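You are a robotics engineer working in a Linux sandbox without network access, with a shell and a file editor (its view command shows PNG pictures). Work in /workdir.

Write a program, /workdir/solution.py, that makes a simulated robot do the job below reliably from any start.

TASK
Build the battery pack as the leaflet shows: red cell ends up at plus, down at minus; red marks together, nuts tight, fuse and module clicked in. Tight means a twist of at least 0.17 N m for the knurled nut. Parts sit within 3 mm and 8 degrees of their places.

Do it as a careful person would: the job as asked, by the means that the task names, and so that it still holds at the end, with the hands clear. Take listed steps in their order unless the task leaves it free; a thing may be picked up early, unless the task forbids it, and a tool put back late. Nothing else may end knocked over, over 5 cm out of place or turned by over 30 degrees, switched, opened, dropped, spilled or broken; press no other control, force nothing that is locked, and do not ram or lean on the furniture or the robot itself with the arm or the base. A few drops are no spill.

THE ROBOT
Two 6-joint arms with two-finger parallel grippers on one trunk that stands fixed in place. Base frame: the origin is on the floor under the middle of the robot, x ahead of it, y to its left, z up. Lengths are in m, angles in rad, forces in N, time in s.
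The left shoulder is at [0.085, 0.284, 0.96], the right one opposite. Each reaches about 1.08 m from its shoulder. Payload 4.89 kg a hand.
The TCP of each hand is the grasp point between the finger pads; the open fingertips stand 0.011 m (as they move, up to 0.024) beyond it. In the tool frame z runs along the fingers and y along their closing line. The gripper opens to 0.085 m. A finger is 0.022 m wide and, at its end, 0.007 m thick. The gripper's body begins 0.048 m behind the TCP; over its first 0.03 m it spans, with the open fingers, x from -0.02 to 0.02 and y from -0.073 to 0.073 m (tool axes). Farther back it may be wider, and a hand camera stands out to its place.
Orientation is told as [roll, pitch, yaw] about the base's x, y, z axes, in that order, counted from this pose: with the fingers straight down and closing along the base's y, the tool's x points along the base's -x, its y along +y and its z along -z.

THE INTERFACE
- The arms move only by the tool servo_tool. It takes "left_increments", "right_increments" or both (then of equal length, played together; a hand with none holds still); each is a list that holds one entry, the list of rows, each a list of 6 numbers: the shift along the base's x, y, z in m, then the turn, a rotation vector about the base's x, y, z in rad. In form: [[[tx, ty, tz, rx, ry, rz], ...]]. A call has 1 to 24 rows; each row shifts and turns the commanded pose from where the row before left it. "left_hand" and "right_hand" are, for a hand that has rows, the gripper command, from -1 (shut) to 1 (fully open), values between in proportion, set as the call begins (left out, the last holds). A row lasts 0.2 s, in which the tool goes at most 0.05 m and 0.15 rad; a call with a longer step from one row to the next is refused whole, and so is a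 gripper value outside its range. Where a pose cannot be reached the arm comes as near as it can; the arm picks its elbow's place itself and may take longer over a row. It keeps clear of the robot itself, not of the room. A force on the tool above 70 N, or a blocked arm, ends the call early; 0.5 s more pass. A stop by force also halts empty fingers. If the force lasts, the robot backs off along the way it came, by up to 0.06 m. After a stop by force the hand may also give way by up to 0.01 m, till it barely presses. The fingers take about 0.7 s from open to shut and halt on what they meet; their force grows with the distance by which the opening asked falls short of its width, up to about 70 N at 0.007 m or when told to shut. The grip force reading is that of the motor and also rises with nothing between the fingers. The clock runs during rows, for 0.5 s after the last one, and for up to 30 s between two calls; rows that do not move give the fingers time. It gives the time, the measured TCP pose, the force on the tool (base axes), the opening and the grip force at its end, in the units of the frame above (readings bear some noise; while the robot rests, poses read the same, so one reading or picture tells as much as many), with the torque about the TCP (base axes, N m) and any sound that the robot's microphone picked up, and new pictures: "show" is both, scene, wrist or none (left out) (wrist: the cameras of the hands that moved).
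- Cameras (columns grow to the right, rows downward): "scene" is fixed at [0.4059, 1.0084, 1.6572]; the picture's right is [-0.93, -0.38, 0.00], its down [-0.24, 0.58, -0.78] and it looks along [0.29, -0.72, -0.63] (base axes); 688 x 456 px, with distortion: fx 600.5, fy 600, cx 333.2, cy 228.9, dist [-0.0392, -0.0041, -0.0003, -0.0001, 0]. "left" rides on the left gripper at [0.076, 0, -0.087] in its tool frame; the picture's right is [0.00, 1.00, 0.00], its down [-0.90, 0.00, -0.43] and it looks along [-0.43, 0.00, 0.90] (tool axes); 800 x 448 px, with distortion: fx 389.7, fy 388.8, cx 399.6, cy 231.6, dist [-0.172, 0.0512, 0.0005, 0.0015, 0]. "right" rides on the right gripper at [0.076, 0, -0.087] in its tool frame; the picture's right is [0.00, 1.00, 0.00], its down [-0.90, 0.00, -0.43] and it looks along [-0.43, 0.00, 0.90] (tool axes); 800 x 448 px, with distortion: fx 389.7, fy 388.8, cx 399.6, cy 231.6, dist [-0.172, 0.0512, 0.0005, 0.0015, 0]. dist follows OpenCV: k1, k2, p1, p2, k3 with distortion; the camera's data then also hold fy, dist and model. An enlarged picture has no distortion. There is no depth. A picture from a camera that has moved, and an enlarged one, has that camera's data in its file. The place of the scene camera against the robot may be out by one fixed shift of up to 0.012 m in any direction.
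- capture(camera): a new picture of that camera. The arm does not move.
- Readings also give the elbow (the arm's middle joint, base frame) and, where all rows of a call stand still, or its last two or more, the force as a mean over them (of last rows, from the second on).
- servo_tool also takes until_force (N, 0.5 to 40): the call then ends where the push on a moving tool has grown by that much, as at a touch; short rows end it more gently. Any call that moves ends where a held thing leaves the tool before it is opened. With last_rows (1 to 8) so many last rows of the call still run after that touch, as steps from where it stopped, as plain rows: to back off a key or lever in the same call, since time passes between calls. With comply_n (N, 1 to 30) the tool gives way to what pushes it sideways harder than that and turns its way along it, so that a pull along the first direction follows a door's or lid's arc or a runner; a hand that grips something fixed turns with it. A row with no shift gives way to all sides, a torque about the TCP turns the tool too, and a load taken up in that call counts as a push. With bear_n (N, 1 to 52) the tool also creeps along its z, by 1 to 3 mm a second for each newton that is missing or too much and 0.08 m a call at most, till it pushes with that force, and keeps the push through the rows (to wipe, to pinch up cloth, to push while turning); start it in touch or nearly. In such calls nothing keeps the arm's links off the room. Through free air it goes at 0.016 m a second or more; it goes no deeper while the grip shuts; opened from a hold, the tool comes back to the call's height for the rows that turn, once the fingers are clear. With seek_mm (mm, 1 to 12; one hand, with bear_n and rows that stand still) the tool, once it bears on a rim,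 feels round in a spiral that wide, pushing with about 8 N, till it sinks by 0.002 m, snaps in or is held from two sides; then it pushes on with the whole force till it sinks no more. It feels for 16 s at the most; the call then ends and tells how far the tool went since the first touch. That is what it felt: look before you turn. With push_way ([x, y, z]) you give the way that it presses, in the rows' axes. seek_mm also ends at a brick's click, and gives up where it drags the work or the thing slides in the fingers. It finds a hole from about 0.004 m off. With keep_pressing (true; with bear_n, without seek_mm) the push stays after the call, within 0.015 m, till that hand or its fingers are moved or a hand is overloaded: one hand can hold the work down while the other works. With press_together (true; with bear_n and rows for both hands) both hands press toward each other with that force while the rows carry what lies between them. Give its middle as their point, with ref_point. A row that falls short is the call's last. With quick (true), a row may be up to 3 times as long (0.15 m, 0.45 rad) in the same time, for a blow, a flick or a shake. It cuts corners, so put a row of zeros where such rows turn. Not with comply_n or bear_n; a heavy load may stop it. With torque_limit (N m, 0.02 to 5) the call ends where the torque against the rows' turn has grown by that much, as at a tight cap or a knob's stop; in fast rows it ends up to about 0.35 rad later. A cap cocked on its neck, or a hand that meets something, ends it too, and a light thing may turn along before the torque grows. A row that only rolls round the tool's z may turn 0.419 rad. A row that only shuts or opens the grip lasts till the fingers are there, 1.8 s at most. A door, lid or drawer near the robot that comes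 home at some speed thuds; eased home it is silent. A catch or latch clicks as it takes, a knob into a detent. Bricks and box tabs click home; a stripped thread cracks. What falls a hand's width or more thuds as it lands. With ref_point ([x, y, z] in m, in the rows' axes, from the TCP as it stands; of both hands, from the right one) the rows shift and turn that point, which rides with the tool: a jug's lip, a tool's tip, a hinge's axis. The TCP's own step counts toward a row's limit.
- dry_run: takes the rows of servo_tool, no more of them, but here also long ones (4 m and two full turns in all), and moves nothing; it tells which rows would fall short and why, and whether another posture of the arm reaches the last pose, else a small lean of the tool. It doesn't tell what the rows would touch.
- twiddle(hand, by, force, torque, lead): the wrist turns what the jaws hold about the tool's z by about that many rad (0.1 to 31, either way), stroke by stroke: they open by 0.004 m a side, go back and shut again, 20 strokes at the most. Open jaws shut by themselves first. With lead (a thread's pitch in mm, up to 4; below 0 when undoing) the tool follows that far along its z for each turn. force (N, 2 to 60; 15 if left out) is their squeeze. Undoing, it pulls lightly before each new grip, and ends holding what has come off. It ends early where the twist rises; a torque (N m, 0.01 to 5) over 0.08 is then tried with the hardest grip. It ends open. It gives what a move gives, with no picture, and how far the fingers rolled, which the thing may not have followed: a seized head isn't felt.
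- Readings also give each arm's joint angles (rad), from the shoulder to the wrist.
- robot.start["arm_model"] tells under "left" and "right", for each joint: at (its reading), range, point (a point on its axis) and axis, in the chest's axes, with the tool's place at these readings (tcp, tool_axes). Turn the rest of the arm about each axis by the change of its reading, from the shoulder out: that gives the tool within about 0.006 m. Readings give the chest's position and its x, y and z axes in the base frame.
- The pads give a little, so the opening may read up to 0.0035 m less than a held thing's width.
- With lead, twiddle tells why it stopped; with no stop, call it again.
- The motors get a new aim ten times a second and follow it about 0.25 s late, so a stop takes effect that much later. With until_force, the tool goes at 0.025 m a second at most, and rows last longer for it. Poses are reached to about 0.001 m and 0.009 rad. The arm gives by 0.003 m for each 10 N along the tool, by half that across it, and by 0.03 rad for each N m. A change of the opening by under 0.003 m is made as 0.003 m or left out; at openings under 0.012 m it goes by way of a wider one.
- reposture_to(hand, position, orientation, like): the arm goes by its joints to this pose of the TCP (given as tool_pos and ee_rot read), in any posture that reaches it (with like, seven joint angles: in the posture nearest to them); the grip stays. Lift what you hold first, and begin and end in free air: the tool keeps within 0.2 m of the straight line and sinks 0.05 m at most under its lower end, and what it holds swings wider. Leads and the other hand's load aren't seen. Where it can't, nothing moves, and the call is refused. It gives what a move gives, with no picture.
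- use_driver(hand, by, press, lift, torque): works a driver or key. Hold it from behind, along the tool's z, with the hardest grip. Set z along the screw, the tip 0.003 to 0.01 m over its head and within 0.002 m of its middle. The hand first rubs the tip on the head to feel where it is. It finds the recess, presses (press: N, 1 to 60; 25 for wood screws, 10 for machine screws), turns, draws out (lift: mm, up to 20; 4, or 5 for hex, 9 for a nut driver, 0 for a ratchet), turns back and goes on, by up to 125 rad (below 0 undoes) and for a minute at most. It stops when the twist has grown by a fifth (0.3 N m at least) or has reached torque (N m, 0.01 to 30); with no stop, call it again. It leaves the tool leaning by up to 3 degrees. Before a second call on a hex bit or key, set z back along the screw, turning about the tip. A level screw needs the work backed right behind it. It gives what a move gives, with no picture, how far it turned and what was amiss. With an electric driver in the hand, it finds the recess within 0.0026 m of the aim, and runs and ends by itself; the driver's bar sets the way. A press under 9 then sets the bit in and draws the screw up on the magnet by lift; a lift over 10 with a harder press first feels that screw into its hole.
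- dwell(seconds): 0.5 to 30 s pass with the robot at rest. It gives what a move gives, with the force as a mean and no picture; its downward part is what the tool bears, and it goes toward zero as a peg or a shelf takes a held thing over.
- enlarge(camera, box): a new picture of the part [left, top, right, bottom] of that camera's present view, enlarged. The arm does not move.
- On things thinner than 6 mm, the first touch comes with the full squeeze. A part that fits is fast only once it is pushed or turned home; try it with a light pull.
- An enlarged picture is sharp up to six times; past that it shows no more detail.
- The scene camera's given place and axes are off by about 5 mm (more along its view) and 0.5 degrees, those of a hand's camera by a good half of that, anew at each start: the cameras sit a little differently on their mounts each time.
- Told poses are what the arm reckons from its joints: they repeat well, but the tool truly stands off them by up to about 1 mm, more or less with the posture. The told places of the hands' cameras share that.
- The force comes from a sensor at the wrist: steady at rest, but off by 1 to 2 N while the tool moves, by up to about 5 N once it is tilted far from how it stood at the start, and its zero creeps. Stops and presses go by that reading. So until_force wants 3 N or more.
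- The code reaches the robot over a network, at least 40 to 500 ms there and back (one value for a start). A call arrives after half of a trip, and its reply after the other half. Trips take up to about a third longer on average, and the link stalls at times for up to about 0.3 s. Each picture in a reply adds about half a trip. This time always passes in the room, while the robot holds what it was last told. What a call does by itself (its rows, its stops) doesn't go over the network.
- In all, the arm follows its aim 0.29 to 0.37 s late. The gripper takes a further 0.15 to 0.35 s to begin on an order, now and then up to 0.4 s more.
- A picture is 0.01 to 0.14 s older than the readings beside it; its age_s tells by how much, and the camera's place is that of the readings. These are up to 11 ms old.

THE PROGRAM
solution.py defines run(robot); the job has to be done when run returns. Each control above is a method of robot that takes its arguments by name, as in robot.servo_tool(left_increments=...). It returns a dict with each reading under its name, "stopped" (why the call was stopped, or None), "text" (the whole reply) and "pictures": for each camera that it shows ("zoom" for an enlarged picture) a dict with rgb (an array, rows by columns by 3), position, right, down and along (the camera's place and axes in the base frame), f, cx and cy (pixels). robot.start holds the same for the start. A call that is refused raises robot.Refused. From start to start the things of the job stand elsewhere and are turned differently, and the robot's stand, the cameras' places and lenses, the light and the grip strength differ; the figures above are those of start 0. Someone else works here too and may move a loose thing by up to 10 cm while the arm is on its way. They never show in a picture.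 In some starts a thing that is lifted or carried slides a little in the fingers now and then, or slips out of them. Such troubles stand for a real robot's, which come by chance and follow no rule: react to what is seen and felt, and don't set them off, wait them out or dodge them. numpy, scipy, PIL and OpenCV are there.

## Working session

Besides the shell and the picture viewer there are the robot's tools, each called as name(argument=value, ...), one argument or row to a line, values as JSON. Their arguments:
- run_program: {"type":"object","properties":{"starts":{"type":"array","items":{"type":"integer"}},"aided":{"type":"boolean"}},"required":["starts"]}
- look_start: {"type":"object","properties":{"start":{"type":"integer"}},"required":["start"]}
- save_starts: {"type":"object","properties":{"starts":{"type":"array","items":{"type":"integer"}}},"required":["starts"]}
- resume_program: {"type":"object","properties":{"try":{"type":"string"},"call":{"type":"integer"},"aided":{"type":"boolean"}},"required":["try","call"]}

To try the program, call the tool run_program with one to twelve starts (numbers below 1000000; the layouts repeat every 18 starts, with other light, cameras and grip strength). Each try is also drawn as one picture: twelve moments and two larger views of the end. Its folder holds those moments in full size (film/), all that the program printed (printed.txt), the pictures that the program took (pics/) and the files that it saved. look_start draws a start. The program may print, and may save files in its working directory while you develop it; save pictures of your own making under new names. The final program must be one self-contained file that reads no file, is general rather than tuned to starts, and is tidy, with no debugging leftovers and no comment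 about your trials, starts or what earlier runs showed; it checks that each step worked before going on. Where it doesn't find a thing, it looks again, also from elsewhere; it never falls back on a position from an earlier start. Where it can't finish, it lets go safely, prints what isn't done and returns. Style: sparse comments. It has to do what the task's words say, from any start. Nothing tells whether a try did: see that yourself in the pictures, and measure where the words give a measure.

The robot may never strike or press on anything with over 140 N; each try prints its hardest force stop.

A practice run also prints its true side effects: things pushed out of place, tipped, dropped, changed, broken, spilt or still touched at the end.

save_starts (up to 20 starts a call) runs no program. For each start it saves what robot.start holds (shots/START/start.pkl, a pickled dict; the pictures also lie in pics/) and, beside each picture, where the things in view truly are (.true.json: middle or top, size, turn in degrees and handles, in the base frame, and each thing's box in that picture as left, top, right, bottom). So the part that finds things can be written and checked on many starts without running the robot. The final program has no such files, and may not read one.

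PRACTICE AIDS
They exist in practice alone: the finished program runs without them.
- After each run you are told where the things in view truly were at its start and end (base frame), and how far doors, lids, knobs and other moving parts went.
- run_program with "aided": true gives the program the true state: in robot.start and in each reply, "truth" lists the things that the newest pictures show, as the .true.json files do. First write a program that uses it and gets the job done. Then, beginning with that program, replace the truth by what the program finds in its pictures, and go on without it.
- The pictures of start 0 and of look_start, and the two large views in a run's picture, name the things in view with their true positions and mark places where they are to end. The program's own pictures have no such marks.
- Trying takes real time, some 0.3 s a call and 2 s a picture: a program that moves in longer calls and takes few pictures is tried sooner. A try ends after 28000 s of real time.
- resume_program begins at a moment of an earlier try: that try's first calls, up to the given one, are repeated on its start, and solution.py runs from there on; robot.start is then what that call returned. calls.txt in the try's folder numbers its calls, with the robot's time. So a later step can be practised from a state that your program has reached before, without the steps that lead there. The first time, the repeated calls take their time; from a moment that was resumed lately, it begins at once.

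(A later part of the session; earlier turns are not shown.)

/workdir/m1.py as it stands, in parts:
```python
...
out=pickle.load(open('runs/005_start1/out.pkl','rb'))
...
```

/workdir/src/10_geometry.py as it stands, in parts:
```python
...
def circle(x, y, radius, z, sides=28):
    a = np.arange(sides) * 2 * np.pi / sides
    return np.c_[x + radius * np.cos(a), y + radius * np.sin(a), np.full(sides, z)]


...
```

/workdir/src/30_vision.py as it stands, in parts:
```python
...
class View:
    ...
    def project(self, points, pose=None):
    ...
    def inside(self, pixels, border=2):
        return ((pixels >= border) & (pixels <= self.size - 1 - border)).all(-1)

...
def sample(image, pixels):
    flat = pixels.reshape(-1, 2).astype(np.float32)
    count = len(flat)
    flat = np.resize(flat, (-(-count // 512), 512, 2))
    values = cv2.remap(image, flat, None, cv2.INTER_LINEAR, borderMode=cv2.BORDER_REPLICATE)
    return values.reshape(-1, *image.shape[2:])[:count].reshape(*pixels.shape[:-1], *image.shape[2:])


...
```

run_program(
  starts=[0,2,3,5,6,8,12,13,16,17],
  aided=true,
)

```text
start 0: the program ran to its end; ended at 59 s after 42 calls; force stops 0; side effects: none; picture: runs/006_start0/film.png
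truly, at the start (base frame, m): battery cell middle [0.7, 0.34, 0.785], turned -115.0 degrees; battery cell middle [0.7, 0.285, 0.785], turned -90.0 degrees; battery cell middle [0.677, 0.211, 0.785], turned 82.0 degrees; battery cell middle [0.738, 0.097, 0.785], turned -156.0 degrees; battery cell middle [0.778, 0.365, 0.785], turned 163.0 degrees; battery cell middle [0.76, 0.285, 0.785], turned -65.0 degrees; battery cell middle [0.76, 0.23, 0.785], turned -115.0 degrees; battery cell middle [0.76, 0.175, 0.785], turned -90.0 degrees; nylon sleeve middle [0.712, 0.409, 0.753], turned 157.0 degrees; side guard middle [0.911, -0.145, 0.788], turned -90.0 degrees; nylon sleeve middle [0.754, -0.013, 0.763], turned 175.0 degrees; side guard middle [0.911, -0.275, 0.788], turned -90.0 degrees; cell spacer middle [0.819, -0.269, 0.766], turned -92.0 degrees; contact plate middle [0.718, -0.21, 0.768], turned -90.0 degrees; knurled nut middle [0.648, 0.089, 0.752], turned 131.0 degrees; knurled nut middle [0.847, 0.207, 0.756], turned -17.0 degrees
truly, at the end (base frame, m): battery cell middle [0.7, 0.34, 0.785], turned -115.0 degrees; battery cell middle [0.7, 0.285, 0.785], turned -90.0 degrees; battery cell middle [0.677, 0.211, 0.785], turned 82.0 degrees; battery cell middle [0.738, 0.097, 0.785], turned -156.0 degrees; battery cell middle [0.778, 0.365, 0.785], turned 163.0 degrees; battery cell middle [0.76, 0.285, 0.785], turned -65.0 degrees; battery cell middle [0.76, 0.23, 0.785], turned -115.0 degrees; battery cell middle [0.76, 0.175, 0.785], turned -90.0 degrees; nylon sleeve middle [0.712, 0.409, 0.753], turned 157.0 degrees; side guard middle [0.911, -0.145, 0.788], turned -90.0 degrees; nylon sleeve middle [0.754, -0.013, 0.763], turned 175.0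 degrees; side guard middle [0.911, -0.275, 0.788], turned -90.0 degrees; cell spacer middle [0.819, -0.269, 0.766], turned -92.0 degrees; contact plate middle [0.718, -0.21, 0.768], turned -90.0 degrees; knurled nut middle [0.648, 0.089, 0.752], turned 131.0 degrees; knurled nut middle [0.847, 0.207, 0.756], turned -17.0 degrees

start 2: the program ran to its end; ended at 68 s after 42 calls; force stops 0; side effects: none; picture: runs/006_start2/film.png
truly, at the start (base frame, m): battery cell middle [0.644, 0.228, 0.785], turned -25.0 degrees; battery cell middle [0.608, 0.167, 0.785], turned 22.0 degrees; battery cell middle [0.636, 0.05, 0.785], turned -148.0 degrees; battery cell middle [0.629, -0.006, 0.785], turned -61.0 degrees; battery cell middle [0.74, 0.184, 0.785], turned -148.0 degrees; battery cell middle [0.71, 0.135, 0.785], turned -65.0 degrees; battery cell middle [0.71, 0.08, 0.785], turned -115.0 degrees; battery cell middle [0.678, 0.025, 0.785], turned -13.0 degrees; nylon sleeve middle [0.809, 0.248, 0.763], turned 133.0 degrees; side guard middle [0.861, -0.295, 0.788], turned -90.0 degrees; nylon sleeve middle [0.615, -0.133, 0.763], turned -169.0 degrees; side guard middle [0.861, -0.425, 0.788], turned -90.0 degrees; cell spacer middle [0.792, -0.345, 0.768], turned 99.0 degrees; contact plate middle [0.654, -0.358, 0.768], turned -77.0 degrees; knurled nut middle [0.823, 0.192, 0.756], turned -75.0 degrees; knurled nut middle [0.614, 0.097, 0.756], turned 149.0 degrees
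truly, at the end (base frame, m): battery cell middle [0.644, 0.228, 0.785], turned -25.0 degrees; battery cell middle [0.608, 0.167, 0.785], turned 22.0 degrees; battery cell middle [0.636, 0.05, 0.785], turned -148.0 degrees; battery cell middle [0.629, -0.006, 0.785], turned -61.0 degrees; battery cell middle [0.74, 0.184, 0.785], turned -148.0 degrees; battery cell middle [0.71, 0.135, 0.785], turned -65.0 degrees; battery cell middle [0.71, 0.08, 0.785], turned -115.0 degrees; battery cell middle [0.678, 0.025, 0.785], turned -13.0 degrees; nylon sleeve middle [0.809, 0.248, 0.763], turned 133.0 degrees; side guard middle [0.861, -0.295, 0.788], turned -90.0 degrees; nylon sleeve middle [0.615, -0.133, 0.763], turned -169.0 degrees; side guard middle [0.861, -0.425, 0.788], turned -90.0 degrees; cell spacer middle [0.792, -0.345, 0.768], turned 99.0 degrees; contact plate middle [0.654, -0.358, 0.768], turned -77.0 degrees; knurled nut middle [0.823, 0.192, 0.756], turned -75.0 degrees; knurled nut middle [0.614, 0.097, 0.756], turned 149.0 degrees

start 3: the program ran to its end; ended at 67 s after 42 calls; force stops 0; side effects: none; picture: runs/006_start3/film.png
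truly, at the start (base frame, m): battery cell middle [0.656, 0.376, 0.785], turned 0.0 degrees; battery cell middle [0.7, 0.335, 0.785], turned -90.0 degrees; battery cell middle [0.7, 0.28, 0.785], turned -65.0 degrees; battery cell middle [0.721, 0.242, 0.785], turned 178.0 degrees; battery cell middle [0.771, 0.426, 0.785], turned -10.0 degrees; battery cell middle [0.76, 0.335, 0.785], turned -65.0 degrees; battery cell middle [0.76, 0.28, 0.785], turned -115.0 degrees; battery cell middle [0.759, 0.197, 0.785], turned -74.0 degrees; nylon sleeve middle [0.866, 0.358, 0.763], turned 37.0 degrees; side guard middle [0.911, -0.095, 0.788], turned -90.0 degrees; nylon sleeve middle [0.656, 0.17, 0.763], turned -146.0 degrees; side guard middle [0.911, -0.225, 0.788], turned -90.0 degrees; cell spacer middle [0.835, -0.16, 0.768], turned -90.0 degrees; contact plate middle [0.715, -0.128, 0.768], turned 99.0 degrees; knurled nut middle [0.882, 0.47, 0.751], turned 177.0 degrees; knurled nut middle [0.706, 0.156, 0.756], turned -162.0 degrees
truly, at the end (base frame, m): battery cell middle [0.656, 0.376, 0.785], turned 0.0 degrees; battery cell middle [0.7, 0.335, 0.785], turned -90.0 degrees; battery cell middle [0.7, 0.28, 0.785], turned -65.0 degrees; battery cell middle [0.721, 0.242, 0.785], turned 178.0 degrees; battery cell middle [0.771, 0.426, 0.785], turned -10.0 degrees; battery cell middle [0.76, 0.335, 0.785], turned -65.0 degrees; battery cell middle [0.76, 0.28, 0.785], turned -115.0 degrees; battery cell middle [0.759, 0.197, 0.785], turned -74.0 degrees; nylon sleeve middle [0.866, 0.358, 0.763], turned 37.0 degrees; side guard middle [0.911, -0.095, 0.788], turned -90.0 degrees; nylon sleeve middle [0.656, 0.17, 0.763], turned -146.0 degrees;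 side guard middle [0.911, -0.225, 0.788], turned -90.0 degrees; cell spacer middle [0.835, -0.16, 0.768], turned -90.0 degrees; contact plate middle [0.715, -0.128, 0.768], turned 99.0 degrees; knurled nut middle [0.882, 0.47, 0.751], turned 177.0 degrees; knurled nut middle [0.706, 0.156, 0.756], turned -162.0 degrees

start 5: the program ran to its end; ended at 62 s after 42 calls; force stops 0; side effects: none; picture: runs/006_start5/film.png
truly, at the start (base frame, m): battery cell middle [0.681, 0.347, 0.785], turned 86.0 degrees; battery cell middle [0.614, 0.248, 0.785], turned 162.0 degrees; battery cell middle [0.672, 0.221, 0.785], turned 43.0 degrees; battery cell middle [0.687, 0.087, 0.785], turned 106.0 degrees; battery cell middle [0.736, 0.292, 0.785], turned 125.0 degrees; battery cell middle [0.735, 0.241, 0.785], turned 88.0 degrees; battery cell middle [0.734, 0.167, 0.785], turned -95.0 degrees; battery cell middle [0.71, 0.125, 0.785], turned -90.0 degrees; nylon sleeve middle [0.828, 0.18, 0.763], turned 24.0 degrees; side guard middle [0.861, -0.195, 0.788], turned -90.0 degrees; nylon sleeve middle [0.613, 0.067, 0.763], turned 24.0 degrees; side guard middle [0.861, -0.325, 0.788], turned -90.0 degrees; cell spacer middle [0.785, -0.26, 0.768], turned -90.0 degrees; contact plate middle [0.678, -0.229, 0.768], turned 86.0 degrees; knurled nut middle [0.598, 0.175, 0.752], turned -162.0 degrees; knurled nut middle [0.702, 0.038, 0.756], turned 22.0 degrees
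truly, at the end (base frame, m): battery cell middle [0.681, 0.347, 0.785], turned 86.0 degrees; battery cell middle [0.614, 0.248, 0.785], turned 162.0 degrees; battery cell middle [0.672, 0.221, 0.785], turned 43.0 degrees; battery cell middle [0.687, 0.087, 0.785], turned 106.0 degrees; battery cell middle [0.736, 0.292, 0.785], turned 125.0 degrees; battery cell middle [0.735, 0.241, 0.785], turned 88.0 degrees; battery cell middle [0.734, 0.167, 0.785], turned -95.0 degrees; battery cell middle [0.71, 0.125, 0.785], turned -90.0 degrees; nylon sleeve middle [0.828, 0.18, 0.763], turned 24.0 degrees; side guard middle [0.861, -0.195, 0.788], turned -90.0 degrees; nylon sleeve middle [0.613, 0.067, 0.763], turned 24.0 degrees; side guard middle [0.861, -0.325, 0.788], turned -90.0 degrees; cell spacer middle [0.785, -0.26, 0.768], turned -90.0 degrees; contact plate middle [0.678, -0.229, 0.768], turned 86.0 degrees; knurled nut middle [0.598, 0.175, 0.752], turned -162.0 degrees; knurled nut middle [0.702, 0.038, 0.756], turned 22.0 degrees

start 6: the program ran to its end; ended at 74 s after 42 calls; force stops 0; side effects: none; picture: runs/006_start6/film.png
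truly, at the start (base frame, m): battery cell middle [0.659, 0.485, 0.75], turned 0.0 degrees; battery cell middle [0.659, 0.332, 0.785], turned 163.0 degrees; battery cell middle [0.671, 0.28, 0.785], turned -176.0 degrees; battery cell middle [0.7, 0.225, 0.785], turned -115.0 degrees; battery cell middle [0.744, 0.425, 0.785], turned -31.0 degrees; battery cell middle [0.766, 0.359, 0.785], turned 86.0 degrees; battery cell middle [0.76, 0.28, 0.785], turned -115.0 degrees; battery cell middle [0.782, 0.181, 0.785], turned -2.0 degrees; nylon sleeve middle [0.744, 0.163, 0.763], turned -58.0 degrees; side guard middle [0.911, -0.095, 0.788], turned -90.0 degrees; nylon sleeve middle [0.87, 0.227, 0.763], turned 92.0 degrees; side guard middle [0.911, -0.225, 0.788], turned -90.0 degrees; cell spacer middle [0.835, -0.16, 0.768], turned -90.0 degrees; contact plate middle [0.718, -0.16, 0.768], turned -90.0 degrees; knurled nut middle [0.811, 0.331, 0.759], turned 62.0 degrees; knurled nut middle [0.718, -0.043, 0.756], turned 105.0 degrees
truly, at the end (base frame, m): battery cell middle [0.659, 0.485, 0.75], turned 0.0 degrees; battery cell middle [0.659, 0.332, 0.785], turned 163.0 degrees; battery cell middle [0.671, 0.28, 0.785], turned -176.0 degrees; battery cell middle [0.7, 0.225, 0.785], turned -115.0 degrees; battery cell middle [0.744, 0.425, 0.785], turned -31.0 degrees; battery cell middle [0.766, 0.359, 0.785], turned 86.0 degrees; battery cell middle [0.76, 0.28, 0.785], turned -115.0 degrees; battery cell middle [0.782, 0.181, 0.785], turned -2.0 degrees; nylon sleeve middle [0.744, 0.163, 0.763], turned -58.0 degrees; side guard middle [0.911, -0.095, 0.788], turned -90.0 degrees; nylon sleeve middle [0.87, 0.227, 0.763], turned 92.0 degrees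; side guard middle [0.911, -0.225, 0.788], turned -90.0 degrees; cell spacer middle [0.835, -0.16, 0.768], turned -90.0 degrees; contact plate middle [0.718, -0.16, 0.768], turned -90.0 degrees; knurled nut middle [0.811, 0.331, 0.759], turned 62.0 degrees; knurled nut middle [0.718, -0.043, 0.756], turned 105.0 degrees

start 8: the program ran to its end; ended at 67 s after 42 calls; force stops 0; side effects: none; picture: runs/006_start8/film.png
truly, at the start (base frame, m): battery cell middle [0.624, 0.319, 0.785], turned -131.0 degrees; battery cell middle [0.65, 0.235, 0.785], turned -90.0 degrees; battery cell middle [0.657, 0.152, 0.785], turned -90.0 degrees; battery cell middle [0.674, 0.082, 0.785], turned 6.0 degrees; battery cell middle [0.735, 0.28, 0.785], turned -123.0 degrees; battery cell middle [0.71, 0.235, 0.785], turned -65.0 degrees; battery cell middle [0.742, 0.175, 0.785], turned 118.0 degrees; battery cell middle [0.735, 0.112, 0.785], turned 139.0 degrees; nylon sleeve middle [0.684, 0.338, 0.763], turned 141.0 degrees; side guard middle [0.861, -0.195, 0.788], turned -90.0 degrees; nylon sleeve middle [0.79, 0.158, 0.757], turned -153.0 degrees; side guard middle [0.861, -0.325, 0.788], turned -90.0 degrees; cell spacer middle [0.785, -0.26, 0.768], turned -90.0 degrees; contact plate middle [0.668, -0.26, 0.768], turned -90.0 degrees; knurled nut middle [0.627, 0.065, 0.756], turned -137.0 degrees; knurled nut middle [0.677, -0.01, 0.756], turned -67.0 degrees
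truly, at the end (base frame, m): battery cell middle [0.624, 0.319, 0.785], turned -131.0 degrees; battery cell middle [0.65, 0.235, 0.785], turned -90.0 degrees; battery cell middle [0.657, 0.152, 0.785], turned -90.0 degrees; battery cell middle [0.674, 0.082, 0.785], turned 6.0 degrees; battery cell middle [0.735, 0.28, 0.785], turned -123.0 degrees; battery cell middle [0.71, 0.235, 0.785], turned -65.0 degrees; battery cell middle [0.742, 0.175, 0.785], turned 118.0 degrees; battery cell middle [0.735, 0.112, 0.785], turned 139.0 degrees; nylon sleeve middle [0.684, 0.338, 0.763], turned 141.0 degrees; side guard middle [0.861, -0.195, 0.788], turned -90.0 degrees; nylon sleeve middle [0.79, 0.158, 0.757], turned -153.0 degrees; side guard middle [0.861, -0.325, 0.788], turned -90.0 degrees; cell spacer middle [0.785, -0.26, 0.768], turned -90.0 degrees; contact plate middle [0.668, -0.26, 0.768], turned -90.0 degrees; knurled nut middle [0.627, 0.065, 0.756], turned -137.0 degrees; knurled nut middle [0.677, -0.01, 0.756], turned -67.0 degrees

start 12: the program ran to its end; ended at 61 s after 42 calls; force stops 0; side effects: none; picture: runs/006_start12/film.png
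truly, at the start (base frame, m): battery cell middle [0.609, 0.301, 0.785], turned 136.0 degrees; battery cell middle [0.65, 0.235, 0.785], turned -90.0 degrees; battery cell middle [0.608, 0.215, 0.785], turned 135.0 degrees; battery cell middle [0.612, 0.095, 0.785], turned -133.0 degrees; battery cell middle [0.675, 0.3, 0.785], turned -68.0 degrees; battery cell middle [0.71, 0.235, 0.785], turned -65.0 degrees; battery cell middle [0.748, 0.18, 0.785], turned 103.0 degrees; battery cell middle [0.749, 0.131, 0.785], turned 71.0 degrees; nylon sleeve middle [0.627, 0.003, 0.763], turned 155.0 degrees; side guard middle [0.861, -0.195, 0.788], turned -90.0 degrees; nylon sleeve middle [0.835, 0.261, 0.763], turned 30.0 degrees; side guard middle [0.861, -0.325, 0.788], turned -90.0 degrees; cell spacer middle [0.785, -0.26, 0.768], turned -90.0 degrees; contact plate middle [0.668, -0.26, 0.768], turned -90.0 degrees; knurled nut middle [0.834, 0.3, 0.756], turned 118.0 degrees; knurled nut middle [0.733, 0.378, 0.746], turned -106.0 degrees
truly, at the end (base frame, m): battery cell middle [0.609, 0.301, 0.785], turned 136.0 degrees; battery cell middle [0.65, 0.235, 0.785], turned -90.0 degrees; battery cell middle [0.608, 0.215, 0.785], turned 135.0 degrees; battery cell middle [0.612, 0.095, 0.785], turned -133.0 degrees; battery cell middle [0.675, 0.3, 0.785], turned -68.0 degrees; battery cell middle [0.71, 0.235, 0.785], turned -65.0 degrees; battery cell middle [0.748, 0.18, 0.785], turned 103.0 degrees; battery cell middle [0.749, 0.131, 0.785], turned 71.0 degrees; nylon sleeve middle [0.627, 0.003, 0.763], turned 155.0 degrees; side guard middle [0.861, -0.195, 0.788], turned -90.0 degrees; side guard middle [0.861, -0.325, 0.788], turned -90.0 degrees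; cell spacer middle [0.785, -0.26, 0.768], turned -90.0 degrees; contact plate middle [0.668, -0.26, 0.768], turned -90.0 degrees; knurled nut middle [0.733, 0.378, 0.746], turned -106.0 degrees; blade fuse middle [0.734, 0.268, 0.755], turned -145.0 degrees; balance module middle [0.622, -0.15, 0.756], turned -112.0 degrees

start 13: the program ran to its end; ended at 67 s after 42 calls; force stops 0; side effects: none; picture: runs/006_start13/film.png
truly, at the start (base frame, m): battery cell middle [0.671, 0.429, 0.785], turned -108.0 degrees; battery cell middle [0.66, 0.322, 0.785], turned 11.0 degrees; battery cell middle [0.7, 0.28, 0.785], turned -65.0 degrees; battery cell middle [0.728, 0.201, 0.785], turned 177.0 degrees; battery cell middle [0.773, 0.43, 0.785], turned -119.0 degrees; battery cell middle [0.76, 0.335, 0.785], turned -65.0 degrees; battery cell middle [0.76, 0.28, 0.785], turned -115.0 degrees; battery cell middle [0.795, 0.195, 0.785], turned 96.0 degrees; nylon sleeve middle [0.735, 0.162, 0.763], turned -159.0 degrees; side guard middle [0.911, -0.095, 0.788], turned -90.0 degrees; nylon sleeve middle [0.741, 0.465, 0.747], turned 0.0 degrees; side guard middle [0.911, -0.225, 0.788], turned -90.0 degrees; cell spacer middle [0.835, -0.16, 0.768], turned -90.0 degrees; contact plate middle [0.698, -0.139, 0.768], turned -85.0 degrees; knurled nut middle [0.881, 0.311, 0.756], turned 106.0 degrees; knurled nut middle [0.881, 0.247, 0.756], turned 106.0 degrees
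truly, at the end (base frame, m): battery cell middle [0.671, 0.429, 0.785], turned -108.0 degrees; battery cell middle [0.66, 0.322, 0.785], turned 11.0 degrees; battery cell middle [0.7, 0.28, 0.785], turned -65.0 degrees; battery cell middle [0.728, 0.201, 0.785], turned 177.0 degrees; battery cell middle [0.773, 0.43, 0.785], turned -119.0 degrees; battery cell middle [0.76, 0.335, 0.785], turned -65.0 degrees; battery cell middle [0.76, 0.28, 0.785], turned -115.0 degrees; battery cell middle [0.795, 0.195, 0.785], turned 96.0 degrees; nylon sleeve middle [0.735, 0.162, 0.763], turned -159.0 degrees; side guard middle [0.911, -0.095, 0.788], turned -90.0 degrees; nylon sleeve middle [0.741, 0.465, 0.747], turned 0.0 degrees; side guard middle [0.911, -0.225, 0.788], turned -90.0 degrees; cell spacer middle [0.835, -0.16, 0.768], turned -90.0 degrees; contact plate middle [0.698, -0.139, 0.768], turned -85.0 degrees; knurled nut middle [0.881, 0.311, 0.756], turned 106.0 degrees; knurled nut middle [0.881, 0.247, 0.756], turned 106.0 degrees

start 16: the program ran to its end; ended at 66 s after 42 calls; force stops 0; side effects: none; picture: runs/006_start16/film.png
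truly, at the start (base frame, m): battery cell middle [0.76, 0.494, 0.75], turned 1.0 degrees; battery cell middle [0.764, 0.365, 0.785], turned -144.0 degrees; battery cell middle [0.709, 0.344, 0.785], turned 93.0 degrees; battery cell middle [0.75, 0.225, 0.785], turned -115.0 degrees; battery cell middle [0.81, 0.421, 0.785], turned -145.0 degrees; battery cell middle [0.84, 0.371, 0.785], turned -56.0 degrees; battery cell middle [0.81, 0.28, 0.785], turned -115.0 degrees; battery cell middle [0.833, 0.207, 0.785], turned -85.0 degrees; nylon sleeve middle [0.711, 0.139, 0.763], turned -60.0 degrees; side guard middle [0.961, -0.095, 0.788], turned -90.0 degrees; nylon sleeve middle [0.749, 0.075, 0.763], turned 41.0 degrees; side guard middle [0.961, -0.225, 0.788], turned -90.0 degrees; cell spacer middle [0.885, -0.16, 0.768], turned -90.0 degrees; contact plate middle [0.768, -0.16, 0.768], turned -90.0 degrees; knurled nut middle [0.714, 0.098, 0.756], turned 110.0 degrees; knurled nut middle [0.895, 0.459, 0.751], turned 47.0 degrees
truly, at the end (base frame, m): battery cell middle [0.76, 0.494, 0.75], turned 1.0 degrees; battery cell middle [0.764, 0.365, 0.785], turned -144.0 degrees; battery cell middle [0.709, 0.344, 0.785], turned 93.0 degrees; battery cell middle [0.75, 0.225, 0.785], turned -115.0 degrees; battery cell middle [0.81, 0.421, 0.785], turned -145.0 degrees; battery cell middle [0.84, 0.371, 0.785], turned -56.0 degrees; battery cell middle [0.81, 0.28, 0.785], turned -115.0 degrees; battery cell middle [0.833, 0.207, 0.785], turned -85.0 degrees; nylon sleeve middle [0.711, 0.139, 0.763], turned -60.0 degrees; side guard middle [0.961, -0.095, 0.788], turned -90.0 degrees; nylon sleeve middle [0.749, 0.075, 0.763], turned 41.0 degrees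; side guard middle [0.961, -0.225, 0.788], turned -90.0 degrees; cell spacer middle [0.885, -0.16, 0.768], turned -90.0 degrees; contact plate middle [0.768, -0.16, 0.768], turned -90.0 degrees; knurled nut middle [0.714, 0.098, 0.756], turned 110.0 degrees; knurled nut middle [0.895, 0.459, 0.751], turned 47.0 degrees

start 17: the program ran to its end; ended at 63 s after 42 calls; force stops 0; side effects: none; picture: runs/006_start17/film.png
truly, at the start (base frame, m): battery cell middle [0.657, 0.288, 0.785], turned -55.0 degrees; battery cell middle [0.65, 0.185, 0.785], turned -90.0 degrees; battery cell middle [0.623, 0.074, 0.785], turned -111.0 degrees; battery cell middle [0.648, 0.032, 0.785], turned 0.0 degrees; battery cell middle [0.704, 0.282, 0.785], turned -15.0 degrees; battery cell middle [0.723, 0.16, 0.785], turned 95.0 degrees; battery cell middle [0.729, 0.112, 0.785], turned -45.0 degrees; battery cell middle [0.734, 0.035, 0.785], turned 123.0 degrees; nylon sleeve middle [0.61, 0.203, 0.763], turned 140.0 degrees; side guard middle [0.861, -0.245, 0.788], turned -90.0 degrees; nylon sleeve middle [0.826, 0.059, 0.763], turned -125.0 degrees; side guard middle [0.861, -0.375, 0.788], turned -90.0 degrees; cell spacer middle [0.784, -0.354, 0.767], turned 86.0 degrees; contact plate middle [0.668, -0.31, 0.768], turned -90.0 degrees; knurled nut middle [0.797, 0.311, 0.751], turned 171.0 degrees; knurled nut middle [0.608, 0.268, 0.756], turned 165.0 degrees
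truly, at the end (base frame, m): battery cell middle [0.657, 0.288, 0.785], turned -55.0 degrees; battery cell middle [0.65, 0.185, 0.785], turned -90.0 degrees; battery cell middle [0.623, 0.074, 0.785], turned -111.0 degrees; battery cell middle [0.648, 0.032, 0.785], turned 0.0 degrees; battery cell middle [0.704, 0.282, 0.785], turned -15.0 degrees; battery cell middle [0.723, 0.16, 0.785], turned 95.0 degrees; battery cell middle [0.729, 0.112, 0.785], turned -45.0 degrees; battery cell middle [0.734, 0.035, 0.785], turned 123.0 degrees; nylon sleeve middle [0.61, 0.203, 0.763], turned 140.0 degrees; side guard middle [0.861, -0.245, 0.788], turned -90.0 degrees; nylon sleeve middle [0.826, 0.059, 0.763], turned -125.0 degrees; side guard middle [0.861, -0.375, 0.788], turned -90.0 degrees; cell spacer middle [0.784, -0.354, 0.767], turned 86.0 degrees; contact plate middle [0.668, -0.31, 0.768], turned -90.0 degrees; knurled nut middle [0.797, 0.311, 0.751], turned 171.0 degrees; knurled nut middle [0.608, 0.268, 0.756], turned 165.0 degrees
```

```bash
cd /workdir
cat > m3.py <<'EOF'
from m1 import *
ims=[]
o=pickle.load(open('runs/006_start17/out.pkl','rb')); H=o['H']
views=[View(p) for h,p,_ in o['survey']]
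res=0.0006
xs=np.arange(0.22,-0.25,-res); ys=np.arange(0.48,-0.45,-res)
G=np.stack(np.broadcast_arrays(xs[:,None]+H[0],ys[None,:]+H[1],0.753),-1)
acc=np.zeros(G.shape);W=np.zeros(G.shape[:2])
for v in views:
    uv=v.project(G); ok=v.inside(uv)&~((uv[...,1]>280)&(np.abs(uv[...,0]-400)>110))&(uv[...,1]<400)
    d=G-v.eye; w=ok*(d[...,2]**2/(d**2).sum(-1))**30
    acc+=sample(v.smooth,uv)*w[...,None];W+=w
im=(acc/(W[...,None]+1e-30)).astype(np.uint8)
for x in np.arange(-0.25,0.22,0.05):
    for y in np.arange(-0.45,0.48,0.05):
        cv2.circle(im,(int((0.48-y)/res),int((0.22-x)/res)),4 if abs(x)+abs(y)<1e-6 else 2,(255,0,255),-1)
Image.fromarray(im).save('pics/a.png')
EOF
python3 m3.py
```

```text
(no output)
```

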